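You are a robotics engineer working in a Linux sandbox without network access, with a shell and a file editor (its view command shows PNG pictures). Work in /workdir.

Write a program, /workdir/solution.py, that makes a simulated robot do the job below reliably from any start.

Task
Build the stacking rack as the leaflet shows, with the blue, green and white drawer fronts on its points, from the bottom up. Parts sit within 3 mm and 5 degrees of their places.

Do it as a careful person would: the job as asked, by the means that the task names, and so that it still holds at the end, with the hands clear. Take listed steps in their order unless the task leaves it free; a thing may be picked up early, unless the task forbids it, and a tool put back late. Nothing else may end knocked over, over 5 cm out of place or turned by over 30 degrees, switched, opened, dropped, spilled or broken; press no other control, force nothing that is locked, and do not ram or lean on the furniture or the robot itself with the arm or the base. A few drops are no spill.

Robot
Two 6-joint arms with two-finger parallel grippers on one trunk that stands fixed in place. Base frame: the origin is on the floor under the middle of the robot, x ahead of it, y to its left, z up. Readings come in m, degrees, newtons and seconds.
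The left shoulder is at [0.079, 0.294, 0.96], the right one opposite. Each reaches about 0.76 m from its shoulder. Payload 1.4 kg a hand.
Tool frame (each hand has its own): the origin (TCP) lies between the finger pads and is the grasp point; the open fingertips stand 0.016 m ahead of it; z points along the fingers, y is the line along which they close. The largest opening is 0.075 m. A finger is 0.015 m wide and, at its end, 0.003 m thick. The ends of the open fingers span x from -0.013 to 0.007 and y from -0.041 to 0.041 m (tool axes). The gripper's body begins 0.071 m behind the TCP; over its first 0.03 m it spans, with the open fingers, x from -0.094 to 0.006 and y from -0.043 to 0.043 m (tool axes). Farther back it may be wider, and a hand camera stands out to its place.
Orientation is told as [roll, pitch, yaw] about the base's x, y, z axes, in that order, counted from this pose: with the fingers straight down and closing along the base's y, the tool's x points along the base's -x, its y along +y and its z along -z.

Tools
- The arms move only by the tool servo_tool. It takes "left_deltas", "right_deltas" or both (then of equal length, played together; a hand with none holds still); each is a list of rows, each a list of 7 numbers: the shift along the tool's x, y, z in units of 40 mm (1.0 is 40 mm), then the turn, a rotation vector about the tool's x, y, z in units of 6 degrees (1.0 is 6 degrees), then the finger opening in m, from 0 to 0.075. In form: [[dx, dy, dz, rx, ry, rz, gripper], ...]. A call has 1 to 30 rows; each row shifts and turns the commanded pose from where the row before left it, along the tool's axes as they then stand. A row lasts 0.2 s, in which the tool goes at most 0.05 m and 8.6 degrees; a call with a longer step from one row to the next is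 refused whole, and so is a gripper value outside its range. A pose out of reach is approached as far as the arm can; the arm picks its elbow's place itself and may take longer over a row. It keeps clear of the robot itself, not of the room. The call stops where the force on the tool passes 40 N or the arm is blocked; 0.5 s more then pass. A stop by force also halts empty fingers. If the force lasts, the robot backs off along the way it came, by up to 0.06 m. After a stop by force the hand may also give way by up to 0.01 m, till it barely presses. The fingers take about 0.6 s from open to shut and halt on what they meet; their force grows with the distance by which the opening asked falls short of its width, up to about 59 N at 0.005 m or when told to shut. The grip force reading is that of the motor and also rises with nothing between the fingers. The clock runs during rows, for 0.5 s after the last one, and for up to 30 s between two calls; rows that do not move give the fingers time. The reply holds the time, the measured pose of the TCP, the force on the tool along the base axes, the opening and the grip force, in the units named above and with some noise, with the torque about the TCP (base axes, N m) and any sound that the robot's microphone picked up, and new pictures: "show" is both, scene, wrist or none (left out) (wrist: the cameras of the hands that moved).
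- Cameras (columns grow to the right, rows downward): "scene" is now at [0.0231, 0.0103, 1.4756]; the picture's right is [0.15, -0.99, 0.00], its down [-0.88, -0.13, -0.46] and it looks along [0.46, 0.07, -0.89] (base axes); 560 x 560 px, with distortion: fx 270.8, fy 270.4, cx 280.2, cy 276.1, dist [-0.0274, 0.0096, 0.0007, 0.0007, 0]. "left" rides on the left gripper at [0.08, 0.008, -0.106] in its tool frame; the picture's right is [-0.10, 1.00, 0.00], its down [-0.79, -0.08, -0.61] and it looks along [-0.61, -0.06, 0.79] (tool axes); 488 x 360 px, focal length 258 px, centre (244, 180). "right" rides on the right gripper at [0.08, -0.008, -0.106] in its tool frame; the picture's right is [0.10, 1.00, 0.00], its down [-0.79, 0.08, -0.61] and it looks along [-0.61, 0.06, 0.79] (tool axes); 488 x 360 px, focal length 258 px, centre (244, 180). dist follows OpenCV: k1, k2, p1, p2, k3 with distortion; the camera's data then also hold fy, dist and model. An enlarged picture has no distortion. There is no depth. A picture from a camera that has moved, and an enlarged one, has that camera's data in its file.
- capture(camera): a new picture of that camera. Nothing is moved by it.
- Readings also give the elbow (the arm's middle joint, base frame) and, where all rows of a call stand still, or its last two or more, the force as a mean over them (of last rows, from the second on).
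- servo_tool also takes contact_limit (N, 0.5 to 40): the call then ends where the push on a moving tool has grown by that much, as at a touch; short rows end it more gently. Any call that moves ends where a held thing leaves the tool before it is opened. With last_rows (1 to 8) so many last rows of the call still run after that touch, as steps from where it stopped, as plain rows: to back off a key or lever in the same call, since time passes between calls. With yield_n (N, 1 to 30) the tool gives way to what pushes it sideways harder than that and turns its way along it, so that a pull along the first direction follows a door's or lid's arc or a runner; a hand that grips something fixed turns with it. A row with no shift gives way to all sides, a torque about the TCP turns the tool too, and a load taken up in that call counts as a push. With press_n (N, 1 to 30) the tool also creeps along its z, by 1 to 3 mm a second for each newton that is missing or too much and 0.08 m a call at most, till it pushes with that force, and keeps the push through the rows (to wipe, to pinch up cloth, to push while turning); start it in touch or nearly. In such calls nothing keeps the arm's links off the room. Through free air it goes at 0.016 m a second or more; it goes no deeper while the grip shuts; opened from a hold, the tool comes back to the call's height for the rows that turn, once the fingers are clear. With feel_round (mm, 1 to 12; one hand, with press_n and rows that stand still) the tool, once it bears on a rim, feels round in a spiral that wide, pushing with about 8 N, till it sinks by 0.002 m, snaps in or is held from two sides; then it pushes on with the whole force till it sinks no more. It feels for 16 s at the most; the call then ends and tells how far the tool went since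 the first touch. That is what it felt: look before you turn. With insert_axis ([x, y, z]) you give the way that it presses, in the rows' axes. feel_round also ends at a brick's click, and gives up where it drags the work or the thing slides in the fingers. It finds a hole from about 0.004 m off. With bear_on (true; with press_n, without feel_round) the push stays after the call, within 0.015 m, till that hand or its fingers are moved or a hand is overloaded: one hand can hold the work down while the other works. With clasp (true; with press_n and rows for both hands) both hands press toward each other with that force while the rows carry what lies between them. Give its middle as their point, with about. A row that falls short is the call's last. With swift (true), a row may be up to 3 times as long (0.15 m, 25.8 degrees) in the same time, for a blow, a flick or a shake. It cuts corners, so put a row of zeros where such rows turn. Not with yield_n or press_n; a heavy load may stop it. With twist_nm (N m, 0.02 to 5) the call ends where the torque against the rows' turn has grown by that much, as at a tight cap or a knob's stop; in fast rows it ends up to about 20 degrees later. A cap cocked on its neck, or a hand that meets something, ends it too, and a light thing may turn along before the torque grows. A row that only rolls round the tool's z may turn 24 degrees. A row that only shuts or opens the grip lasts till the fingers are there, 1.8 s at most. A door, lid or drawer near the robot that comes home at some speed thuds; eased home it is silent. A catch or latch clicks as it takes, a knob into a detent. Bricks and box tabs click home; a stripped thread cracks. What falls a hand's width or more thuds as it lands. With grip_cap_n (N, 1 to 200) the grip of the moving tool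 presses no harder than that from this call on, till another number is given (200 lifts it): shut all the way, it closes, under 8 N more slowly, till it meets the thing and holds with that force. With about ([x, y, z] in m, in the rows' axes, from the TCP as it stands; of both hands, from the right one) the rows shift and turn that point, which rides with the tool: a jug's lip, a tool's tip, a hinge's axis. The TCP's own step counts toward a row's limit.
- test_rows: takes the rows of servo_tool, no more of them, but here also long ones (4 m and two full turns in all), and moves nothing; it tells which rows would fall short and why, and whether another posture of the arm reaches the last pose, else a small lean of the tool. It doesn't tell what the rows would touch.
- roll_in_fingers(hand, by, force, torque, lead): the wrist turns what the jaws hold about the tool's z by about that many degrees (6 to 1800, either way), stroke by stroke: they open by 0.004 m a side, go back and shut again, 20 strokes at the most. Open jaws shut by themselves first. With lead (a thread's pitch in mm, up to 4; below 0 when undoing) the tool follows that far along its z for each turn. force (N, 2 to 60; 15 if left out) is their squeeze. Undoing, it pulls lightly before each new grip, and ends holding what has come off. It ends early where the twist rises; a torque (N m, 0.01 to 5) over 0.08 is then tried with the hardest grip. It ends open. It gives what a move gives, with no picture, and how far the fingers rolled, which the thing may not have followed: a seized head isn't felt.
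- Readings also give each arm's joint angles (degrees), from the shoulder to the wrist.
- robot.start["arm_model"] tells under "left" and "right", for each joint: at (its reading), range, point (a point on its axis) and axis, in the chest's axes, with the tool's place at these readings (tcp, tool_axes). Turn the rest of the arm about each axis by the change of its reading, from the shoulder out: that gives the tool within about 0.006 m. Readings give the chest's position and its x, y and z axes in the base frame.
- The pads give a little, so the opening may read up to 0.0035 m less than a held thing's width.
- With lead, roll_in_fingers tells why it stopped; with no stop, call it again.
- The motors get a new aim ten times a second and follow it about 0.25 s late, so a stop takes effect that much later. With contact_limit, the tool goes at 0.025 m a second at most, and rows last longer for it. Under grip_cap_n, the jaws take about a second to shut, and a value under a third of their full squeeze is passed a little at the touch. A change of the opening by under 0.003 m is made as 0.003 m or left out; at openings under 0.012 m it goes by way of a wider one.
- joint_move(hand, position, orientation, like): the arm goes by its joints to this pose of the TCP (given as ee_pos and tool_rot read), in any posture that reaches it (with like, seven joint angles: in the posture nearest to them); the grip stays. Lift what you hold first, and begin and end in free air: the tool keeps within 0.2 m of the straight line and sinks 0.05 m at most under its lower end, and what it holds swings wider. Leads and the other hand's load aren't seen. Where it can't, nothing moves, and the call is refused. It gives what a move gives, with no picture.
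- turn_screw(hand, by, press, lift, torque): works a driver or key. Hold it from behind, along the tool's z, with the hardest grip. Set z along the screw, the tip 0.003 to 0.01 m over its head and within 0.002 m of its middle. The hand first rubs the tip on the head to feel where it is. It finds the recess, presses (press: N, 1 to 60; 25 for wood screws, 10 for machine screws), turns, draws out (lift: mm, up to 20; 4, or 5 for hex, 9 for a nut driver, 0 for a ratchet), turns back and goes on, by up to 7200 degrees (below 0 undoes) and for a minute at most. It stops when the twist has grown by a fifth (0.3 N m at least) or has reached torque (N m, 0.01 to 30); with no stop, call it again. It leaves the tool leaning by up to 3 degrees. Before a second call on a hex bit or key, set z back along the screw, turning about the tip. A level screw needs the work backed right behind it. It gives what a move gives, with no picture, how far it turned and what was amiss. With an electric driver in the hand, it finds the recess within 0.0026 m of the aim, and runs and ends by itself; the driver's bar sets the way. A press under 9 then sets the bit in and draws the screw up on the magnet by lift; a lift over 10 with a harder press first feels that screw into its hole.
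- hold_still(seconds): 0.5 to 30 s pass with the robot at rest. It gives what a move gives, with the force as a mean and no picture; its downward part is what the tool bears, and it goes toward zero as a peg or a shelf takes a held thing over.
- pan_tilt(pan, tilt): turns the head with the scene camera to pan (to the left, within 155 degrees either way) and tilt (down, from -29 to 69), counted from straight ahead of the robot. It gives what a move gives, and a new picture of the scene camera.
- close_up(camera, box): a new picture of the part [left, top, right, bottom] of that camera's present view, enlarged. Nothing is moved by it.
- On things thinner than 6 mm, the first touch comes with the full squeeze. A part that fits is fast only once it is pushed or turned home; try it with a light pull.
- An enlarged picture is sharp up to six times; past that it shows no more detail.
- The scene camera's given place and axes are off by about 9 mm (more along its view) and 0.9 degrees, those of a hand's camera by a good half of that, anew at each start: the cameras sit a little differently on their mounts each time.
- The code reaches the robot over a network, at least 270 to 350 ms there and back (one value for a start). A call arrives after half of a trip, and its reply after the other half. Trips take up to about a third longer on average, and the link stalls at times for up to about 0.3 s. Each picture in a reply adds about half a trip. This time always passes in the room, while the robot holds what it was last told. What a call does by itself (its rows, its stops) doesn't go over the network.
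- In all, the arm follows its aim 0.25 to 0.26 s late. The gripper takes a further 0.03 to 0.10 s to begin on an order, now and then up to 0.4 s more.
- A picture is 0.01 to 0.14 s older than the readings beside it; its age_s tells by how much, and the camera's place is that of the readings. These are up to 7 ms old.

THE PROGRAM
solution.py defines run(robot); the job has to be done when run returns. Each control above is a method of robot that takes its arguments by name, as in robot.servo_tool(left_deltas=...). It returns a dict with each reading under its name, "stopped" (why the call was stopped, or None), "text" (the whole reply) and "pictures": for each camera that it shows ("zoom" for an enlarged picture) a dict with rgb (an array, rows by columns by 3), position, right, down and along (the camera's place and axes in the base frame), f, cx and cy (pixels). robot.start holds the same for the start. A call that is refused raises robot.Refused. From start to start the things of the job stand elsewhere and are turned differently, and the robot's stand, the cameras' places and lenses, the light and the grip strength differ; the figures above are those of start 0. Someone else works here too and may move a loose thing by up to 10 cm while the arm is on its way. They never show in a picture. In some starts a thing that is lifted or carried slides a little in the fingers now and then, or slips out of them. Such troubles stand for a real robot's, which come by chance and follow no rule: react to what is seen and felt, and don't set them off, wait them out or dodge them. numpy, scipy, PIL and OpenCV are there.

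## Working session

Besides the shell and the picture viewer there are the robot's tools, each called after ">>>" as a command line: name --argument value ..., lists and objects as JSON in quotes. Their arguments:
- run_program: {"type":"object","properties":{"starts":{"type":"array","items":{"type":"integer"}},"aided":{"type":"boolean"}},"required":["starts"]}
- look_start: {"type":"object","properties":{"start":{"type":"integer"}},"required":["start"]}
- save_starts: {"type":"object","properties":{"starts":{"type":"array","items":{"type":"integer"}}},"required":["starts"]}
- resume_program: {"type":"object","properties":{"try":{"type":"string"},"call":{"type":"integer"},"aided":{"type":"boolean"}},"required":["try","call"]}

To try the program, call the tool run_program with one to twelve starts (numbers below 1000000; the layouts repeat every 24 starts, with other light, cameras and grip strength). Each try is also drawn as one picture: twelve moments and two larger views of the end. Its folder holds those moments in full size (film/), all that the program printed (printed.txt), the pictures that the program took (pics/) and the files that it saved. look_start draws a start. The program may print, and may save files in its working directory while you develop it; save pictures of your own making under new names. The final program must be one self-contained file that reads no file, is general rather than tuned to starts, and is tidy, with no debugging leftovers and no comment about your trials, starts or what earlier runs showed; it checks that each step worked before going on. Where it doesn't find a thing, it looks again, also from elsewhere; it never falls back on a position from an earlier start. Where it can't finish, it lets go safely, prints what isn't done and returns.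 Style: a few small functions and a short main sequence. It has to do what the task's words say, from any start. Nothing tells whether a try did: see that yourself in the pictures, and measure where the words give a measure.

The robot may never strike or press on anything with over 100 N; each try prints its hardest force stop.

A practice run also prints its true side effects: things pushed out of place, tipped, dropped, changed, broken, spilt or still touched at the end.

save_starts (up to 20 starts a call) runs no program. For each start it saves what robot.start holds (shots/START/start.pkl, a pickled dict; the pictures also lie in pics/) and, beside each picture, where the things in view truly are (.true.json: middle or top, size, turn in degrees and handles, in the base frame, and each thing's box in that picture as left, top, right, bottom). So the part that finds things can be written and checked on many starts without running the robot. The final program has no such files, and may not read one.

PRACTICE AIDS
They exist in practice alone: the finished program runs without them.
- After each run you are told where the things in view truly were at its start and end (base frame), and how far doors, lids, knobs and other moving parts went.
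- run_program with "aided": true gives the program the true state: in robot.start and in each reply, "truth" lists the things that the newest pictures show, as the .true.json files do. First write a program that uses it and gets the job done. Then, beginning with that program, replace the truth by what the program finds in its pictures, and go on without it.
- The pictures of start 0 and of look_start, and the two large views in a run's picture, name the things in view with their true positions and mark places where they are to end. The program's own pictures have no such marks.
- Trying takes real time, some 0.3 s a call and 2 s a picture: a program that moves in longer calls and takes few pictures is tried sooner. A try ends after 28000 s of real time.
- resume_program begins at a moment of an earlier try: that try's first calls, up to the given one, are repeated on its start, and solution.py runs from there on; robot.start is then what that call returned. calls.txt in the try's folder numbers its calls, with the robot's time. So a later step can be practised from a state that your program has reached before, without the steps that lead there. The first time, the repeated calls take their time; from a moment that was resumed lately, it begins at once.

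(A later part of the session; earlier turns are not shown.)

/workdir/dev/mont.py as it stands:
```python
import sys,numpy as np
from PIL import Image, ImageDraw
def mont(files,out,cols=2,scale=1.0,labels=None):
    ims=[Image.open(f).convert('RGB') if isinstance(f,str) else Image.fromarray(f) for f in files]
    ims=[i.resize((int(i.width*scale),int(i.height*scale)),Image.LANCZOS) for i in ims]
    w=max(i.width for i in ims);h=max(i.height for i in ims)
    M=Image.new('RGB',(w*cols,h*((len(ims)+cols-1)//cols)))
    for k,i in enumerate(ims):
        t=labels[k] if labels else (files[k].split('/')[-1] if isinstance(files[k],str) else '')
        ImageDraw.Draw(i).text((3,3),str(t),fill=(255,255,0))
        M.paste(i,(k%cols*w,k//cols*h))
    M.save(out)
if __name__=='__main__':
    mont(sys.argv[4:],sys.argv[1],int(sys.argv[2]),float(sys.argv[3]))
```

```bash
cd /workdir; cat src/c_filter.py src/d_vision.py src/e_world.py
```

```text
# ---------------------------------------------------------------- what is known, and how well

class Belief:
    """The shared covariance of all unknowns; each unknown owns six numbers of it."""

    def __init__(self):
        self.cov = np.zeros((0, 0))
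        self.unknowns = []

    def add(self, unknown, cov):
        unknown.belief, unknown.slot = self, slice(len(self.cov), len(self.cov) + 6)
        self.unknowns.append(unknown)
        self.cov = np.pad(self.cov, (0, 6))
        self.loosen(unknown, cov)

    def loosen(self, unknown, cov, keep=1.0):
        """Keeps a share of what was known of the unknown, and adds doubt."""
        self.cov[unknown.slot] *= keep
        self.cov[:, unknown.slot] *= keep
        self.cov[unknown.slot, unknown.slot] += cov

    def fuse(self, jacobian, information, pull):
        cross = self.cov @ jacobian.T
        gain = cross @ np.linalg.inv(np.eye(6) + information @ jacobian @ cross)
        self.cov -= gain @ information @ cross.T
        self.cov = (self.cov + self.cov.T) / 2
        for unknown in self.unknowns:
            unknown.correct(gain[unknown.slot] @ pull)


class Angles:
    """Six unknown joint errors."""

    def __init__(self, belief, cov):
        self.value = np.zeros(6)
        belief.add(self, cov)

    def correct(self, step):
        self.value = self.value + step


class Frame:
    """An unknown pose, given in its parent's axes."""

    def __init__(self, belief, parent, local, cov):
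        self.parent, self.local = parent, local
        belief.add(self, cov)

    def correct(self, step):
        if step.any():
            self.local = self.local @ from_step(step)

    def pose(self):
        return self.parent.pose() @ self.local if self.parent else self.local

    def jacobian(self):
        """How the unknowns move this frame."""
        out = self.parent.jacobian() if self.parent else np.zeros((6, len(self.belief.cov)))
        out[:, self.slot] += adjoint(self.pose())
        return out

    def carry(self, cov, axes):
        """A covariance that is given at another pose, in this frame's own terms."""
        move = adjoint(invert(self.pose()) @ axes)
        return move @ cov @ move.T

    def attach(self, parent, pose, cov, axes):
        self.parent, self.local = parent, invert(parent.pose()) @ pose
        self.belief.loosen(self, self.carry(cov, axes), keep=0.0)


class Part(Frame):
    """A part of the rack. It is loose, held by an arm, or fitted on the base for a step."""

    def __init__(self, table, name):
        super().__init__(table.belief, table, np.eye(4), np.zeros((6, 6)))
        self.name, self.kind = name, name.split()[-1]
        self.shape = SHAPES[self.kind]
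        self.found, self.step, self.misses = False, None, 0

    def placed(self):
        return self.shape, self.pose()

    def tipped(self):
        return self.pose()[2, 2] < 0.5

    def slides(self):
        """Whether it lies on something with no pin or finger to hold it."""
        return type(self.parent) in (Frame, Part) and (self.kind == 'front' or not self.step)

    def doubt(self, cov):
        """A covariance that is given in upright axes, in the part's own terms."""
        return self.carry(cov, upright(self.pose()))


class Solids:
    """The solids of some shapes, at their poses."""

    def __init__(self, placed):
        placed = list(placed)
        self.poses = np.array([pose @ shift(*row[:3]) for shape, pose in placed for row in shape.solids]).reshape(-1, 4, 4)
        self.sizes = np.array([row[3:] for shape, _ in placed for row in shape.solids]).reshape(-1, 4)

    def distance(self, points, limit):
        """Signed distance from each point to the nearest solid, up to the limit."""
        flat = points.reshape(-1, 3)
        best = np.full(len(flat), limit)
        for pose, size in zip(self.poses, self.sizes):
            reach = np.abs(pose[:3, :3]) @ (size[:3] + size[3] * (X + Y)) + limit
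            near = np.flatnonzero(np.abs(flat[:, 2] - pose[2, 3]) < reach[2])
            near = near[(np.abs(flat[near, :2] - pose[:2, 3]) < reach[:2]).all(1)]
            if len(near):
                x, y, z = (np.abs((flat[near] - pose[:3, 3]) @ pose[:3, :3]) - size[:3]).T
                best[near] = np.minimum(best[near], corner_distance(corner_distance(x, y) - size[3], z))
        return best.reshape(points.shape[:-1])

    def hide(self, eye, points):
        """Which points lie behind a solid, as seen from the eye."""
        hidden = np.zeros(len(points), bool)
        for pose, size in zip(self.poses, self.sizes):
            start, rays = (eye - pose[:3, 3]) @ pose[:3, :3], (points - eye) @ pose[:3, :3] + 1e-12
            half = size[:3] + size[3] * (X + Y) - 0.8 * MM
            a, b = (-half - start) / rays, (half - start) / rays
            enter, leave = np.minimum(a, b).max(1).clip(0), np.maximum(a, b).min(1).clip(None, 1)
            hit = enter < leave
            if size[3] and hit.any():
                nearest = np.clip(-(rays[:, :2] @ start[:2]) / norm(rays[:, :2]) ** 2, enter, leave)
                hit &= norm(start[:2] + nearest[:, None] * rays[:, :2]) < half[0]
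            hidden |= hit
        return hidden


def corner_distance(a, b):
    return np.hypot(np.maximum(a, 0), np.maximum(b, 0)) + np.minimum(np.maximum(a, b), 0)


# ---------------------------------------------------------------- matching edges

class View:
    """A pinhole picture and the frame of the camera that took it."""

    def __init__(self, picture, camera):
        self.rgb, self.camera, self.f = np.ascontiguousarray(picture['rgb']), camera, picture['f']
        self.centre = np.array([picture['cx'], picture['cy']]) - 0.5
        self.size = np.array(self.rgb.shape[1::-1])
        mix = np.array([[1, 1, 1], [3, 0, -3], [-2, 4, -2]], np.float32) / (3 * np.median(self.rgb[::4, ::4]))
        self.colour = cv2.transform(self.rgb.astype(np.float32), mix.astype(np.float32))
        self.faint, self.gaps = self.find_edges()

    def find_edges(self):
        """The contrast that counts as an edge, and for eight directions the way to the nearest one."""
        smooth = cv2.GaussianBlur(self.colour, (0, 0), 0.8)
        dx, dy = (cv2.Sobel(smooth, -1, *order, scale=1 / 8) for order in ((1, 0), (0, 1)))
        xx, yy, xy = (np.einsum('ijk,ijk->ij', a, b) for a, b in ((dx, dx), (dy, dy), (dx, dy)))
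        strength, angle = np.sqrt(xx + yy), np.arctan2(2 * xy, xx - yy) / 2
        faint = max(0.012, 2.2 * float(np.percentile(strength[::3, ::3][strength[::3, ::3] > 0], 35)))
        gradient = [(np.minimum(strength / faint, 200) * 100 * f(angle)).astype(np.int16) for f in (np.cos, np.sin)]
        ridge = cv2.Canny(*gradient, 100, 160, L2gradient=True) > 0
        gaps = []
        for direction in np.arange(8) * np.pi / 8:
            along = ridge.copy()
            along[ridge] = np.abs(np.cos(angle[ridge] - direction)) > 0.92
            gap = cv2.distanceTransform((~along).astype(np.uint8), cv2.DIST_L2, 3)
            gaps.append(np.minimum(4 * gap, 255).astype(np.uint8))
        return faint, np.array(gaps)

    def project(self, local):
        """Pixels of points that are given in the camera's axes."""
        return local[..., :2] / np.maximum(local[..., 2:], 1e-3) * self.f + self.centre

    def shows(self, pixels, border=4):
        return ((pixels > border) & (pixels < self.size - 1 - border)).all(-1)

    def outline(self, shape, pose, solids, balls):
        """Points and tangents, in the shape's axes, of its edges that this view should show."""
        eye = self.camera.pose()
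        points, tangents, normal_a, normal_b, radius = np.split(shape.edges, [3, 6, 9, 12], 1)
        sight = (invert(pose) @ eye)[:3, 3] - points
        offsets = radius * unit(np.cross(tangents, sight))
        points, normals = points + offsets, np.array([normal_a, normal_b])
        widths = (normals * sight).sum(-1) * self.f * 10 * MM / norm(sight) ** 2
        keep = np.where(radius[:, 0], ((normals * offsets).sum(-1) >= 0).all(0), widths.max(0) > 2)
        keep &= ~((widths > 0.4) & (widths < 2)).any(0)
        keep &= norm(np.cross(tangents, unit(sight))) > 0.3
        world = apply(pose, points)
        keep &= self.shows(self.project(apply(invert(eye), world)))
        keep[keep] = ~solids.hide(eye[:3, 3], world[keep])
        if keep.any() and len(balls):
            rays, offsets = world[keep] - eye[:3, 3], balls[:, :3] - eye[:3, 3]
            nearest = np.clip(rays @ offsets.T / norm(rays)[:, None] ** 2, 0, 1)
            keep[keep] = (norm(nearest[..., None] * rays[:, None] - offsets) > balls[:, 3] + 2 * MM).all(1)
        return points[keep], tangents[keep]

    def linearise(self, pose, points, tangents):
        """Pixels, edge normals, and how a small motion of the pose moves the pixels."""
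        relative = invert(self.camera.pose()) @ pose
        local = apply(relative, points)
        lens = np.zeros((len(points), 2, 3))
        lens[:, 0, 0] = lens[:, 1, 1] = 1
        lens[:, :, 2] = -local[:, :2] / local[:, 2:]
        lens = lens * (self.f / local[:, 2, None, None]) @ relative[:3, :3]
        normals = unit(np.einsum('ijk,ik->ij', lens, tangents))[:, ::-1] * [1, -1]
        return self.project(local), normals, np.concatenate([lens, np.cross(points[:, None], lens)], 2)

    def search(self, pose, points, tangents, cov):
        """The motion of the pose, within the covariance, that best lays the points on edges."""
        every = 1 + len(points) // 120
        pixels, normals, slopes = self.linearise(pose, points[::every], tangents[::every])
        root = np.linalg.cholesky(cov + 1e-14 * np.eye(6))
        slopes = slopes @ root
        gram = np.einsum('ijk,ijl->kl', slopes, slopes) / len(slopes)
        reach = np.sqrt(np.trace(gram))
        if reach < 1.0:
            return np.zeros(6)
        directions = np.round(np.arctan2(normals[:, 1], normals[:, 0]) / np.pi * 8).astype(int) % 8
        random = np.random.default_rng(0)
        tries = random.standard_normal((int(np.clip(200 * reach, 300, 3000)), 6)) * 1.2
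        tries[0] = 0
        for blur in np.geomspace(max(reach / 3, 1.2), 1.0, 2 + int(1.5 * np.log2(reach))):
            moved = (pixels + 0.5).astype(np.float32) + (tries @ slopes.reshape(-1, 6).T).reshape(len(tries), -1, 2)
            u, v = (np.clip(moved[..., i], 0, self.size[i] - 1).astype(np.int32) for i in (0, 1))
            closeness = np.exp(-0.5 * (np.arange(256) / 4 / blur) ** 2)
            scores = closeness[self.gaps[directions, v, u]].mean(1) - 0.004 * norm(tries) ** 2
            best = tries[np.argsort(-scores)[:20]]
            scatter = np.linalg.cholesky(np.linalg.inv(4 * np.eye(6) + 4 * gram / blur ** 2))
            tries = np.r_[best, np.repeat(best, 20, 0) + random.standard_normal((400, 6)) @ scatter.T]
        return root @ best[0]

    def nearest_edges(self, pixels, normals, reach):
        """For each pixel, the way along its normal to the best edge; NaN where there is none."""
        steps = np.arange(-reach - 2.5, reach + 2.6, 0.5)
        spots = (pixels[:, None, None] + steps[:, None, None] * normals[:, None, None]
                 + np.array([-1.2, 0, 1.2])[:, None] * (normals[:, ::-1] * [1, -1])[:, None, None])
        spots = spots.reshape(len(pixels), -1, 2).astype(np.float32)
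        profile = cv2.remap(self.colour, spots, None, cv2.INTER_LINEAR, borderMode=cv2.BORDER_REPLICATE)
        profile = profile.reshape(len(pixels), len(steps), 3, 3).mean(2)
        slope = 2 * norm(gaussian_filter1d(profile, 1.4, axis=1, order=1))
        before, here, after = slope[:, :-2], slope[:, 1:-1], slope[:, 2:]
        peaks = (here > before) & (here >= after) & (here > self.faint) & (np.abs(steps[1:-1]) <= reach)
        ways = steps[1:-1] + 0.25 * (before - after) / np.minimum(before - 2 * here + after, -1e-9)
        best = (peaks * here * np.exp(-(steps[1:-1] / reach) ** 2)).argmax(1)
        return np.where(peaks.any(1), ways[np.arange(len(pixels)), best], np.nan)

    def fit(self, pose, points, tangents, cov, search_cov):
        """Fits the pose to the picture: the share of points on edges, the motion, and its evidence."""
        step = self.search(pose, points, tangents, search_cov)
        for reach, tolerance in ((3, 1.0), (2, 0.6), (2, 0.5)):
            pixels, normals, slopes = self.linearise(pose @ from_step(step), points, tangents)
            misses = self.nearest_edges(pixels, normals, reach)
            matched = np.isfinite(misses)
            slopes = np.einsum('ij,ijk->ik', normals, slopes)[matched]
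            wanted = misses[matched] + slopes @ step
            noise = (0.25 ** 2 + (norm(slopes[:, :3]) * 0.15 * MM) ** 2) * max(3, matched.sum() / 12)
            for _ in range(3):
                weights = 1 / noise / (1 + ((wanted - slopes @ step) / tolerance) ** 2)
                information, pull = (slopes.T * weights) @ slopes, (slopes.T * weights) @ wanted
                step = cov @ np.linalg.solve(np.eye(6) + information @ cov, pull)
        share = np.exp(-0.5 * (wanted - slopes @ step) ** 2).sum() / len(points)
        return share, step, information, pull


# ---------------------------------------------------------------- the table and what is on it

FRONTS = ['blue front', 'green front', 'white front']
STOCK = ['base', *FRONTS, *['tie'] * 2, *['rail'] * 6, *['post'] * 8]
NO_BALLS = np.zeros((0, 4))
BRUSHED = spread(1.8, 1.8, 0, 0, 0, 0.8)
DRIFT = np.diag((np.array([0.15, 0.15, 0.2, 0.25, 0.25, 0.25]) * DEG) ** 2)     # of the joints' errors with posture
CELL = 3 * MM
GRID = np.stack(np.meshgrid(np.arange(0.12, 0.98, CELL), np.arange(-0.75, 1.1, CELL), indexing='ij'), -1)


def cells(points):
    """Index of the grid cells under the points."""
    index = np.round((points[..., :2] - GRID[0, 0]) / CELL).astype(int)
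    return tuple(np.moveaxis(np.clip(index, 0, np.array(GRID.shape[:2]) - 1), -1, 0))


class World:
    """The parts, and the work of keeping their poses in step with the pictures."""

    def __init__(self):
        self.belief = Belief()
        self.table = Frame(self.belief, None, shift(z=0.74), spread(0, 0, 10, 0, 0, 0))
        self.parts = [Part(self.table, name) for name in STOCK]
        self.base = self.parts[0]
        self.inland = self.leeway = np.ones(GRID.shape[:2], np.float32)

    def known(self, *but):
        return [part for part in self.parts if part.found and part not in but]

    def missing(self):
        return [part for part in self.parts if not part.found]

    def loose(self, *but):
        return [part for part in self.known(self.base, *but) if not part.step]

    def solids(self, *but):
        return Solids(part.placed() for part in self.known(*but))

    def clearance(self, balls, solids):
        """The gap around each ball: to the table, to the solids, and to tall strange things."""
        centres, radii = balls[..., :3], balls[..., 3]
        height = centres[..., 2] - self.table.pose()[2, 3]
        strange = np.hypot(self.leeway[cells(centres)] - 8 * MM, np.maximum(height - 0.35, 0))
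        return np.minimum(np.minimum(height, strange), solids.distance(centres, 0.07)) - radii

    def brush(self, balls):
        """Allows for a small shift of each part that the balls may have touched."""
        for part in filter(Part.slides, self.known(self.base)):
            if (Solids([part.placed()]).distance(balls[:, :3], 0.07) - balls[:, 3]).min() < 1.5 * MM:
                self.belief.loosen(part, part.doubt(BRUSHED))

    def relation(self, view, part):
        """Jacobian and covariance of the part's pose as the camera sees it."""
        jacobian = adjoint(invert(part.pose())) @ (part.jacobian() - view.camera.jacobian())
        return jacobian, jacobian @ self.belief.cov @ jacobian.T

    def register(self, view, outlines, unknown, doubt):
        """Aligns the given parts roughly, all at once. If that goes badly, the unknown may be off by the doubt."""
        if sum(len(points) for points, _ in outlines.values()) < 40:
            return
        lead = min(outlines, key=lambda part: np.trace(self.relation(view, part)[1][:3, :3]))
        moves = {part: invert(lead.pose()) @ part.pose() for part in outlines}
        points = np.concatenate([apply(moves[part], outlines[part][0]) for part in outlines])
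        tangents = np.concatenate([outlines[part][1] @ moves[part][:3, :3].T for part in outlines])
        every = 1 + len(points) // 400
        outline = lead.pose(), points[::every], tangents[::every]
        jacobian, cov = self.relation(view, lead)
        share, step = view.fit(*outline, cov, cov)[:2]
        if share < 0.8 and doubt.any():
            cov = cov + jacobian[:, unknown.slot] @ doubt @ jacobian[:, unknown.slot].T
            wide = view.fit(*outline, cov, cov)
            if wide[0] > max(share + 0.05, 0.55):
                self.belief.loosen(unknown, doubt)
                step = wide[1]
        slopes = view.linearise(*outline)[2]
        gram = np.einsum('ijk,ijl->kl', slopes, slopes) / len(slopes)
        self.belief.fuse(jacobian, gram, gram @ step)

    def align(self, view, part, outline, doubt=None, near=False):
        """Fits one part; if that goes badly, it is sought as far off as the doubt. Gives the share that matched."""
        jacobian, cov = self.relation(view, part)
        share, _, information, pull = view.fit(part.pose(), *outline, cov, spread(2, 2, 2, 1, 1, 1) if near else cov)
        if doubt is None and not near and part.slides() and len(outline[0]) >= 40:
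            doubt = part.doubt(3 * BRUSHED)
        if doubt is not None and share < 0.88:
            wide = view.fit(part.pose(), *outline, cov + doubt, cov + doubt)
            if wide[0] > max(share + 0.08, 0.55):
                self.belief.loosen(part, doubt)
                share, _, information, pull = wide
        if share > 0.4:
            self.belief.fuse(jacobian, information, pull)
        return share

    def observe(self, view, balls=NO_BALLS, doubts=(), limit=0.5):
        """Updates everything from one picture. Gives the matched share of each part in sight."""
        def outlines(parts):
            solids = self.solids()
            drawn = {part: view.outline(*part.placed(), solids, balls) for part in parts}
            return {part: outline for part, outline in drawn.items() if len(outline[0]) >= 14}

        near = [part for part in self.known() if norm((part.pose() - view.camera.pose())[:3, 3]) < limit]
        resting = outlines(part for part in near if part.parent in (self.table, self.base))
        rack = {part: outline for part, outline in resting.items() if part is self.base or not part.slides()}
        arm = view.camera.parent
        self.register(view, resting, *(arm.drift, 8 * DRIFT) if arm else (view.camera, 0 * DRIFT))
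        self.register(view, rack, self.base, 3 * BRUSHED)
        seen = outlines(near)
        order = sorted(seen, key=lambda part: (part in doubts, -len(seen[part][0])))
        shares = {part: self.align(view, part, seen[part], dict(doubts).get(part)) for part in order}
        for part, share in shares.items():
            part.misses = 0 if share > 0.45 else part.misses + (share < 0.3 and len(seen[part][0]) >= 40)
        return shares
```

```bash
cd /workdir; cat src/f_survey.py; cd dev; cat hooks.py full.py build.py ed.py fake.py sim.py; cat sm.sh lg.sh mf.sh
```

```text
# ---------------------------------------------------------------- finding things from above

WOOD, STEEL = (0.55, -0.07, 0.05), (0.55, -0.47, -0.01)
UNPLACED = spread(20, 20, 0.1, 0.05, 0.05, 5)
# Tint against the table (light, red over blue, green); length, width and height of that face; poses.
LOOKS = {
    'blue front': [((-0.05, -0.89, -0.03), (240, 90, 18), [np.eye(4)])],
    'green front': [((0.52, -0.38, 0.10), (240, 90, 18), [np.eye(4)])],
    'white front': [((0.90, -0.42, 0.01), (240, 90, 18), [np.eye(4)])],
    'base': [(WOOD, (230, 176, 20), [np.eye(4)])],
    'tie': [((0.28, 0.40, -0.16), (200, 25, 12), [np.eye(4)])],
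    'rail': [(WOOD, (158, 26, 12), [np.eye(4)])],
    'post': [(STEEL, (20, 20, 62), [np.eye(4)]),
             (STEEL, (62, 18, 14), [shift(z=11 * MM) @ turn(1, way * np.pi / 2) @ shift(z=-31 * MM) for way in (-1, 1)])],
}


def top_view(view, height):
    """The picture laid on a level plane, as tints against the table; NaN outside the picture."""
    local = apply(invert(view.camera.pose()), np.dstack([GRID, np.full(GRID.shape[:2], height)]).reshape(-1, 3))
    pixels = view.project(local).reshape(GRID.shape).astype(np.float32)
    light = np.log(cv2.remap(cv2.GaussianBlur(view.rgb, (0, 0), 0.8), pixels, None, cv2.INTER_LINEAR) + np.float32(1))
    tints = light @ np.array([[1 / 3, 1, -0.5], [1 / 3, 0, 1], [1 / 3, -1, -0.5]], np.float32)
    tints[~view.shows(pixels)] = np.nan
    middle = tints[(np.abs(GRID - [0.55, 0.15]) < [0.25, 0.55]).all(-1)]
    return tints - np.nanmedian(middle[middle[:, 1] >= np.nanpercentile(middle[:, 1], 25)], 0)


def likeness(tints, tint):
    """How near the tints are to a part's; steel varies much in brightness."""
    tolerance = np.float32([0.36 if tint is STEEL else 0.22, 0.16, 0.06])
    return np.nan_to_num(np.exp(-norm((tints - np.float32(tint)) / tolerance) ** 4 / 4))


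def patches(likely, length, width):
    """Places and headings at which a patch of that size stands out, the clearest first."""
    half = np.array([length, width]) * MM / 2 / CELL
    steps = np.arange(-int(norm(half + 3)), int(norm(half + 3)) + 1)
    offsets = np.stack(np.meshgrid(steps, steps, indexing='ij'), -1)
    best, headings = np.zeros_like(likely), np.zeros_like(likely)
    for heading in np.arange(0, 180, 4 if length > width else 180) * DEG:
        beyond = np.abs(offsets @ turn(2, heading)[:2, :2]) - half
        beyond = beyond.max(-1) if length > width else norm(offsets) - half[0]
        inside, rim = beyond < 0, (beyond > 0.8) & (beyond < 3)
        score = cv2.filter2D(likely, -1, (inside / inside.sum() - rim / rim.sum()).astype(np.float32))
        headings[score > best] = heading
        best = np.maximum(best, score)
    while best.max() > 0.3:
        cell = np.unravel_index(best.argmax(), best.shape)
        place = shift(*GRID[cell]) @ turn(2, headings[cell])
        yield place
        best[(np.abs((GRID - GRID[cell]) @ place[:2, :2]) < np.maximum(half * CELL * 0.8, 0.012)).all(-1)] = 0


def sightings(world, view, name, balls=NO_BALLS, level=0.0):
    """Poses at which unknown parts of that name lie at that level: found by colour, confirmed by their edges."""
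    shape, floor = SHAPES[name.split()[-1]], world.table.pose() @ shift(z=level)
    for tint, (length, width, height), rests in LOOKS[name]:
        likely = likeness(top_view(view, floor[2, 3] + height * MM), tint) * (world.inland > 0) * (world.leeway > 0.03)
        for place in itertools.islice(patches(likely, length, width), 24):
            solids, place = world.solids(), floor @ place
            foot, face = apply(place, np.outer([4, height], Z) * MM)
            if solids.distance(foot, 0.1) > 0 and not solids.hide(view.camera.pose()[:3, 3], face[None])[0]:
                share, pose = max((try_pose(world, view, shape, place, rest, balls) for rest in rests), key=lambda fit: fit[0])
                if share > 0.65:
                    yield pose


def try_pose(world, view, shape, place, rest, balls):
    """How well the shape fits at about that place, and where exactly."""
    pose = place @ rest
    outline = view.outline(shape, pose, Solids([(shape, pose), *map(Part.placed, world.known())]), balls)
    if len(outline[0]) < 30:
        return 0.0, pose
    from_place, from_table = adjoint(invert(rest)), adjoint(invert(pose) @ world.table.pose())
    cov = from_place @ spread(4, 4, 0.1, 0.05, 0.05, 3) @ from_place.T
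    share, step = view.fit(pose, *outline, cov + from_table @ world.relation(view, world.table)[1] @ from_table.T, cov)[:2]
    step = adjoint(rest) @ step
    return share, place @ shift(*step[:2]) @ turn(2, step[5]) @ rest


def detect(world, view, names, balls=NO_BALLS):
    """Seeks the missing parts of those names on the table."""
    for name in names:
        missing = sorted((part for part in world.missing() if part.name == name), key=lambda part: bool(part.step))
        for part, pose in zip(missing, sightings(world, view, name, balls)):
            part.attach(world.table, pose, UNPLACED, upright(pose))
            part.found, part.step, part.misses = True, None, 0
            world.align(view, part, view.outline(*part.placed(), world.solids(), balls), near=True)


def detect_rack(world, view):
    """Seeks a rack that is no longer in its place, by its topmost plate."""
    base = world.base
    rack = [base, *(part for part in world.known() if part.parent is base)]
    plate = max((part for part in rack if part.kind in ('base', 'front')), key=lambda part: part.pose()[2, 3])
    lift = invert(base.pose()) @ plate.pose()
    for part in rack:
        part.found = False
    for pose in itertools.islice(sightings(world, view, plate.name, level=lift[2, 3]), 1):
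        pose = pose @ turn(2, np.pi * (pose[:, 0] @ plate.pose()[:, 0] < 0)) @ shift(z=-lift[2, 3])
        base.attach(world.table, pose, UNPLACED / 100, pose)
    for part in rack:
        part.found = True


def first_line(mask):
    """The straight line on which most rows of the mask begin."""
    rows = np.flatnonzero(mask.any(1))[::3]
    return np.poly1d(siegelslopes(mask[rows].argmax(1), rows)[:2])


def map_table(world, view):
    """Maps how far each spot is from the table's edges and from tall things that are not parts."""
    top = world.table.pose()[2, 3]
    light, red, green = np.moveaxis(np.nan_to_num(top_view(view, top), nan=9), -1, 0)
    bare = (np.abs(light + 0.1) < 0.45) & (np.abs(red) < 0.2) & (np.abs(green) < 0.08)
    points = np.dstack([GRID, np.full(GRID.shape[:2], top + MM)]).reshape(-1, 3)
    covered = world.solids().hide(view.camera.pose()[:3, 3], points).reshape(bare.shape)
    usual = bare | (cv2.dilate(covered.astype(np.uint8), np.ones((7, 7))) > 0)
    wide = cv2.morphologyEx(cv2.medianBlur(usual.astype(np.uint8), 5), cv2.MORPH_OPEN, np.ones((25, 25)))
    labels = cv2.connectedComponents(wide)[1]
    wide = labels == np.bincount(labels[covered], minlength=1).argmax()
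    rows = slice(cells(np.array([0.7, 0]))[0])
    row, column = np.indices(wide.shape)
    table = ((row > first_line(wide.T)(column)) & (column > first_line(wide[rows])(row))
             & (column[:, ::-1] > first_line(wide[rows, ::-1])(row))).astype(np.uint8)
    strange = cv2.morphologyEx(cv2.medianBlur(table & ~usual, 5), cv2.MORPH_OPEN, np.ones((13, 13)))
    world.inland = cv2.distanceTransform(table, cv2.DIST_L2, 5) * CELL
    world.leeway = cv2.distanceTransform(1 - strange, cv2.DIST_L2, 5).clip(0, 100) * CELL


def mosaic(robot, camera, columns, rows, width, height):
    """One sharp picture, pieced together from enlarged pictures of the boxes at those columns and rows."""
    tiles = [robot.close_up(camera=camera, box=[u, v, u + width, v + height])['pictures']['zoom']
             for v in rows for u in columns]
    f, middle = tiles[1]['f'], np.array([900.0, 600.0])
    rgb = np.zeros((1200, 1800, 3), np.uint8)
    for tile in tiles:
        scale = f / tile['f']
        warp = np.c_[scale * np.eye(2), middle - 0.5 - scale * (np.array([tile['cx'], tile['cy']]) - 0.5)]
        cv2.warpAffine(tile['rgb'], warp, rgb.shape[1::-1], rgb, cv2.INTER_LINEAR, cv2.BORDER_TRANSPARENT)
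    return dict(tiles[1], rgb=rgb, cx=middle[0], cy=middle[1])


def camera_pose(picture):
    pose = shift(*picture['position'])
    pose[:3, :3] = Rotation.from_matrix(np.stack([picture[key] for key in ('right', 'down', 'along')], 1)).as_matrix()
    return pose


# ======================= development hooks
import pickle as _pk, time as _tm, os as _os, traceback as _tb
np.set_printoptions(precision=2, suppress=True, linewidth=200)
_LOG = open('dev.log', 'w') if not globals().get('REPLAY') else None
def log(*a):
    print('[%d]' % Rec.n, *a, file=_LOG, flush=True)
class Rec:
    n = 0; seen = {}
    def __init__(s, robot):
        s._r = robot; s.start = robot.start; s.Refused = robot.Refused; s.truth = robot.start.get('truth')
        s._f = open('calls.pkl', 'wb') if not globals().get('REPLAY') else None
        s._save('start', {}, robot.start); Rec.me = s
    def _save(s, name, k, r):
        if s._f:
            r = dict(r)
            if 'pictures' in r: r['pictures'] = {c: {a: b for a, b in p.items() if a != 'rgb'} for c, p in r['pictures'].items()}
            _pk.dump((name, k, r), s._f); s._f.flush()
    def __getattr__(s, name):
        def f(**k):
            r = getattr(s._r, name)(**k); Rec.n += 1; s._save(name, k, r); s.last = r
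            if r.get('truth'):
                s.truth = r['truth']
                for o in s.truth: Rec.seen[o['name'].split()[0 if 'front' in o['name'] else -1]] = o.get('centre')
            if r.get('stopped') or 'sound' in r.get('text', ''): log('STOP/SOUND', r.get('stopped'), [l for l in r['text'].split('\n') if 'sound' in l])
            return r
        return f
_observe = World.observe
def observe(self, view, balls=NO_BALLS, doubts=(), limit=0.5):
    before = view.camera.pose(); held = [p for p in self.known() if isinstance(p.parent, Arm)]; hb = [p.local for p in held]
    out = _observe(self, view, balls, doubts, limit); d = to_step(invert(before) @ view.camera.pose())
    log('  see cam%.1fmm/%.2f' % (norm(d[:3]) / MM, norm(d[3:]) / DEG), ' '.join('%s%s:%.2f' % ('*' * (p in doubts), tag(p), s) for p, s in out.items()),
        *['inhand %s' % (to_step(invert(b) @ p.local) / [MM, MM, MM, DEG, DEG, DEG]).round(1) for p, b in zip(held, hb)])
    if globals().get('ON_VIEW'): ON_VIEW(self, view, balls, out)
    return out
World.observe = observe
def tag(p): return p.name[:2] + str(p.slot.start // 6 - 1)
class _P(_pk.Pickler):
    def persistent_id(s, o):
        if isinstance(o, type) and globals().get(o.__name__) is o: return o.__name__
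        if isinstance(o, Rec): return 'ROBOT'
class _U(_pk.Unpickler):
    def persistent_load(s, i): return getattr(Rec, 'me', None) if i == 'ROBOT' else globals()[i]
def snapshot(job):
    if not globals().get('REPLAY'):
        _os.makedirs('snap', exist_ok=True)
        with open('snap/%04d.pkl' % (Rec.n + Rec.base), 'wb') as f: _P(f).dump(job)
def restore(path):
    with open(path, 'rb') as f: return _U(f).load()
Rec.base = 0
def _say(name,text):
    f=globals()[name]
    def g(*a,**k):
        log('>>',name,text(*a,**k),'t=%.0f'%Rec.me.last.get('time',0) if hasattr(Rec.me,'_r') and 'last' in vars(Rec.me) else ''); return f(*a,**k)
    globals()[name]=g
def _pitch(T): return np.degrees(np.arccos(-T[2,2]))
_say('clasp',lambda hold,part:'%s %s cost %.1f skew %d pitch %.0f at %s grip %s head %.0f'%(hold.arm.side,tag(part),hold.cost,hold.span>hold.width,_pitch(part.pose()@hold.pose),part.pose()[:3,3].round(3),(hold.grips.poses[hold.row][:3,3]/MM).round(),bearing(hold.pose[:,1])/DEG%180-90))
_say('put',lambda arm,frame,seat,*a,**k:'%s %s'%(tag(arm.held),(frame.pose()@seat)[:3,3].round(3)))
_say('pull',lambda arm,rail,p,h,way:'%s %s %s'%(tag(rail),p,way))
_say('drag',lambda hold,part,P:(lambda goal:'%s %d'%((goal-part.pose())[:3,3],(bearing(goal[:,0])-bearing(part.pose()[:,0]))/DEG))(P[-1]))
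_say('press',lambda hold,part,seat:tag(part))
_say('release',lambda arm,*a,**k:'width %.1f'%(arm.width/MM))
_say('detect_rack',lambda *a:'')
_misfit=misfit
def misfit(part,seat):
    out=_misfit(part,seat); log('  misfit %.1f %.1f'%(out[0]/MM,out[1]/MM)); return out
_print=print
def print(*a,**k):
    if 'file' not in k: log('!!',*a); a=('[%d]'%Rec.n,*a)
    _print(*a,**k)
def _snap(name):
    f=getattr(Job,name)
    def g(self,*a,**k):
        if name in('fit','move_base','rescue'): snapshot(self)
        log('==',name,'done',sum(s.done() for s in self.steps))
        if name=='inspect': _fronts(self,'wrist')
        out=f(self,*a,**k)
        if name=='inspect': _fronts(self,'head'); log('  offs',*['%s %s'%(tag(s.part),((invert(s.seat)@s.part.local)[:3,3]/MM).round(1)) for s in a[0]],out)
        if name=='survey' and self.world.missing(): log('MISSING',*map(tag,self.world.missing()))
        return out
    setattr(Job,name,g)
def _fronts(job,what):
    p=[s.part for s in job.steps if s.kind=='front' and s.part]
    if not p or p[-1].parent is not job.base: return
    p=p[-1]; t=Rec.seen; k=p.name.split()[0]; s=''
    if k in t and 'base' in t: s='true %s'%((np.array(t[k])-t['base'])@job.base.pose()[:3,:2]*1000).round(1)
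    log('FRONT',what,tag(p),(p.local[:2,3]/MM).round(1),s)
for _n in ('inspect','fit','move_base','rescue','survey','seek'): _snap(_n)
_run=run
RESUME=None
def run(robot):
    robot=Rec(robot)
    try:
        if RESUME:
            job=restore(RESUME); Rec.base=int(RESUME[-8:-4])
            try: globals().get('PRELUDE',lambda job:0)(job); job.build()
            finally: job.finish()
        else: _run(robot)
    except Exception:
        log(_tb.format_exc()); print('CRASH',_tb.format_exc()[-200:])
    finally:
        log('END calls',Rec.n,'cpu %.0f'%_tm.process_time())
import sys
from lib import source
s=source()
for f in sys.argv[1:]: s+=open('/workdir/dev/'+f).read()
open('/workdir/solution.py','w').write(s)
def sub(f,a,b,n=1):
    import glob
    p=glob.glob(f'/workdir/src/{f}_*.py')[0]; s=open(p).read()
    assert s.count(a)>=1,(f,a[:60]); assert n==0 or s.count(a)==n,(f,s.count(a),a[:60]); open(p,'w').write(s.replace(a,b))
def swap(f,start,end,new):
    """replaces from the start marker up to (not including) the end marker; end None = end of file"""
    import glob
    p=glob.glob(f'/workdir/src/{f}_*.py')[0]; s=open(p).read(); i=s.index(start); j=len(s) if end is None else s.index(end,i+1)
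    open(p,'w').write(s[:i]+new+s[j:])
class _All(dict):
    def get(s,k,d=None): return 1.0
EVENTS=[];NCALL=[0]
def _drive(self,path,opening=None,rest=1,show=False):
    NCALL[0]+=1
    if len(path): self.q=self.allowed(np.array(path[-1]),0.3*DEG)
    if opening is not None: self.opening=opening; self.width=opening if opening>0 else getattr(self,'want',0)
    return {}
check_hold=lambda *a:None
Arm.drive=_drive; Arm.look=lambda *a,**k:_All()
def _hover(self,goal,learning): return self.drive([self.joints(goal)])
Arm.hover=_hover
Job.survey=lambda self:None
def _wrap(name,text):
    f=globals()[name]
    def g(*a,**k):
        EVENTS.append(text(*a,**k)); return f(*a,**k)
    globals()[name]=g
def _t(hold,part):
    hold.arm.want=hold.width; return '%s:%s(%.1f%s)'%(hold.arm.side[0].upper(),tag(part),hold.cost,'s'*int(hold.span>hold.width))
_wrap('clasp',_t); _wrap('set_down',lambda arm,spot:'>table'); _wrap('pull',lambda arm,rail,p,h,way:'>PULL %s %.2f'%(tag(rail),norm(way)))
_wrap('drag',lambda hold,part,P:(lambda goal:'DRAG %.2f %d'%(norm((goal-part.pose())[:3,3]),(bearing(goal[:,0])-bearing(part.pose()[:,0]))/DEG))(P[-1]))
def _survey(self,latest=()):
    for p in self.world.parts: p.misses=0
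Job.survey=_survey
from off import *
import traceback
def one(G,job,name,pic=True):
    G['EVENTS'].clear(); G['NCALL'][0]=0; ims=[]; t=time.process_time(); G['print']=lambda *a:G['EVENTS'].append('!!'+str(a[0]))
    class R: Refused=KeyError
    job.robot=R; rep=job.repeat
    def repeat(move,*a):
        try: rep(move,*a)
        finally:
            if pic and (move.__name__=='move_base' or move.__name__=='rescue' and sum(s.done() for s in job.steps)==2): ims.append(draw(G,job.world,[] if job.site is None else [(job.base,job.site)]))
    job.repeat=repeat; ok='OK'
    try: job.build()
    except G['Trouble'] as e: ok='FAIL'
    print(name,ok,'%.0fs'%(time.process_time()-t),sum(s.done() for s in job.steps),'relays',G['EVENTS'].count('>table'),' '.join(G['EVENTS']),flush=True)
    ims.append(draw(G,job.world)); return ims
if __name__=='__main__':
    G=env('fake.py','dbgroute.py'); ims=[]
    for i in map(int,sys.argv[1:]): pickle.dump(one(G,layout(G,i),i),open(f'/tmp/sim{i}.pkl','wb'))
#!/bin/bash
# short story of runs
for d in /workdir/runs/$1; do echo "=== $(basename $d)"; python3 - $d <<'P'
import sys,re
out=[];n=0
for l in open(sys.argv[1]+'/dev.log'):
    m=re.match(r'\[(\d+)\] (.*)',l)
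    if not m: continue
    n,t=m.groups(); w=t.split()
    if w[:2]==['>>','clasp']: out.append('\n'*0+'[%s]%s:%s%s'%(n,w[2][0].upper(),w[3],'s'*int(w[7])))
    elif w[:2]==['>>','put']: out.append('>'); tries=0
    elif w[:1]==['misfit']: out[-1]+='.'; last=w[1]+'/'+w[2]
    elif w[:2] in(['>>','drag'],['>>','pull'],['>>','press'],['>>','centre']): out.append('[%s]'%n+t[3:].upper().split('T=')[0])
    elif w[:1]==['!!']: out.append('[%s]'%n+t)
    elif w[:2]==['FRONT','head']: out.append('{%s}'%t[11:].replace('  ',' ').replace('[ ','['))
    elif w[:2] in(['==','seek'],['>>','detect_rack']) or w[0]=='MISSING': out.append('[%s]'%n+t[:40])
    elif w[:2]==['==','survey']: out.append('S')
    elif w[0] in('STOP/SOUND','END','FINAL'): out.append('[%s]'%n+t[:150])
print(' '.join(out))
P
done
#!/bin/bash
# lg.sh RUN from to [width]: compact log
awk -F'[][]' -v a=$2 -v b=$3 '$2>=a && $2<=b' /workdir/runs/$1/dev.log | sed 's/inhand/ih/; s/  */ /g' | cut -c1-${4:-150}
#!/bin/bash
# mf.sh RUN from to: misfits only
awk -F'[][]' -v a=$2 -v b=$3 '$2>=a && $2<=b' /workdir/runs/$1/dev.log | grep -v " see " | sed 's/  */ /g; s/ misfit //' | cut -c1-110 | tr '\n' ' '; echo
```

```bash
cd /workdir/dev; ls -t | head -30; ls ../runs | tail -30; cat x7.py; cat off.py lib.py | head -80
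```

```text
tee.py
e6.py
st.py
mf.sh
lg.sh
tq3.py
tq2.py
tq.py
aims.py
replay.py
x7.py
an17.py
an16.py
an15.py
calls.py
pre.py
an14.py
an13.py
an12.py
an11.py
an10.py
e5.py
off.py
relayout.py
sim.py
fake.py
lib.py
sm.sh
hooks.py
full.py
014_start75
014_start76
014_start77
014_start78
014_start79
014_start80
014_start81
014_start82
014_start83
015_start75
016_start107
016_start97
017_start101
017_start106
017_start107
017_start97
018_start101
019_start120
019_start121
019_start122
019_start123
019_start124
019_start125
019_start126
019_start127
019_start128
019_start129
019_start130
019_start131
020_start129


def run(robot):
    robot=Rec(robot); job=Job(robot); a=job.arms[0]; job.park(a)
    def flow(p,q):
        g=[cv2.cvtColor(np.ascontiguousarray(x['rgb']),cv2.COLOR_RGB2GRAY).astype(np.float32)[:130] for x in (p,q)]
        return np.round(cv2.phaseCorrelate(*g,cv2.createHanningWindow(g[0].shape[::-1],cv2.CV_32F))[0],1)
    for el,step,rest in ((26,.035,2),(30,.035,2),(36,.035,2),(45,.035,2),(26,.035,5),(26,.012,2),(26,.035,2),(32,.035,2)):
        A=np.array([10,15,100,40,-20,-36.])*DEG; B=np.array([-24.5,60-(el-26)*.6,el,56.8-(el-26)*.4,-18.4,-31.2])*DEG
        a.drive(a.sweep(a.q,A)); t0=Rec.me.last['time']; path=a.sweep(A,B,step); r=a.drive(path,rest=rest,show=True); out=[r]
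        for i in range(3): out.append(a.drive([],rest=1,show=True))
        log(el,step,rest,'rows',len(path),'dt %.1f'%(r['time']-t0))
        for o in out: log('   ',o['left_joint angles'],o['left_force'],flow(out[-1]['pictures']['left'],o['pictures']['left']))
from lib import *
import numpy as np, cv2
def env(*extra):
    G={'REPLAY':True}; exec(compile(source()+open('/workdir/dev/hooks.py').read()+''.join(open('/workdir/dev/'+f).read() for f in extra),'solution.py','exec'),G); return G
def layout(G,i):
    job=G['restore'](f'/workdir/lay/{i}.pkl'); job.groups=G['leaflet'](); job.steps=list(dict.fromkeys(sum(job.groups,[]))); return job
COL={'base':(200,170,110),'blue front':(40,70,160),'green front':(90,160,100),'white front':(170,170,170),'tie':(220,50,40),'rail':(220,140,0),'post':(60,60,60)}
def draw(G,w,extra=(),S=420,circles=(0.49,0.69)):
    H,W=int(0.9*S),int(1.55*S); f=lambda p:np.c_[(0.9-p[...,1]).ravel()*S,(1.0-p[...,0]).ravel()*S].round().astype(np.int32)
    v,u=np.mgrid[:H,:W]; c=G['cells'](np.dstack([1.0-v/S,0.9-u/S])); im=np.full((H,W,3),215,np.uint8); im[w.inland[c]>0]=255; im[w.leeway[c]<=0]=(150,120,200)
    for y in(-.3,.3):
        for r in circles: cv2.circle(im,tuple(f(np.array([[.06,y]]))[0].tolist()),int(r*S),(150,200,255) if y>0 else (255,190,190),1,cv2.LINE_AA)
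    for p,T,fill in [(p,p.pose(),1) for p in w.known()]+[(p,T,0) for p,T in extra]:
        s=p.shape.solids[0]; hx,hy=s[3]+s[6],s[4]+s[6]; P=f(G['apply'](T,np.array([[hx,hy,s[2]],[-hx,hy,s[2]],[-hx,-hy,s[2]],[hx,-hy,s[2]]])))
        if fill: cv2.fillPoly(im,[P],COL[p.name],cv2.LINE_AA); cv2.putText(im,str(p.slot.start//6-1),tuple((P.mean(0)+[4,-4]).astype(int).tolist()),0,0.35,(0,0,0),1,cv2.LINE_AA)
        else: cv2.polylines(im,[P],True,COL[p.name],1,cv2.LINE_AA)
    return im
if __name__=='__main__':
    G=env(); mont([draw(G,layout(G,i).world) for i in range(12)],'/workdir/v/a.png',3,1,list(range(12)))
import sys,json,pickle,glob,time,os
sys.path.insert(0,'/workdir/dev')
def source(upto='z'):
    return ''.join(open(f).read() for f in sorted(glob.glob('/workdir/src/*.py')) if os.path.basename(f)[0]<=upto)
from PIL import Image
def load(png):
    d=json.load(open(png[:-4]+'.json')); import numpy as np
    d={k:(np.array(v) if isinstance(v,list) else v) for k,v in d.items()}
    d['rgb']=np.array(Image.open(png).convert('RGB')); return d
from mont import mont
def overlay(G,world,view,balls=None,scale=2,shares=None):
    import cv2,numpy as np
    im=cv2.resize(view.rgb,None,fx=scale,fy=scale,interpolation=cv2.INTER_CUBIC); S=world.solids()
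    for part in world.known():
        P,T=view.outline(part.shape if hasattr(part,'step') else part,part.pose(),S,G['NO_BALLS'] if balls is None else balls)
        if not len(P): continue
        uv,n,_=view.linearise(part.pose(),P,T); m=view.nearest_edges(uv,n,2)
        for u,e in zip(uv,m): cv2.circle(im,tuple(int(x) for x in ((u+.5)*scale-.5)*16),14,(0,255,0) if abs(e)<1 else (255,0,0),-1,cv2.LINE_AA,4)
        if shares and part in shares: cv2.putText(im,'%.2f'%shares[part],tuple(int(x) for x in uv.mean(0)*scale),0,0.45,(0,255,255),1,cv2.LINE_AA)
    return im
```

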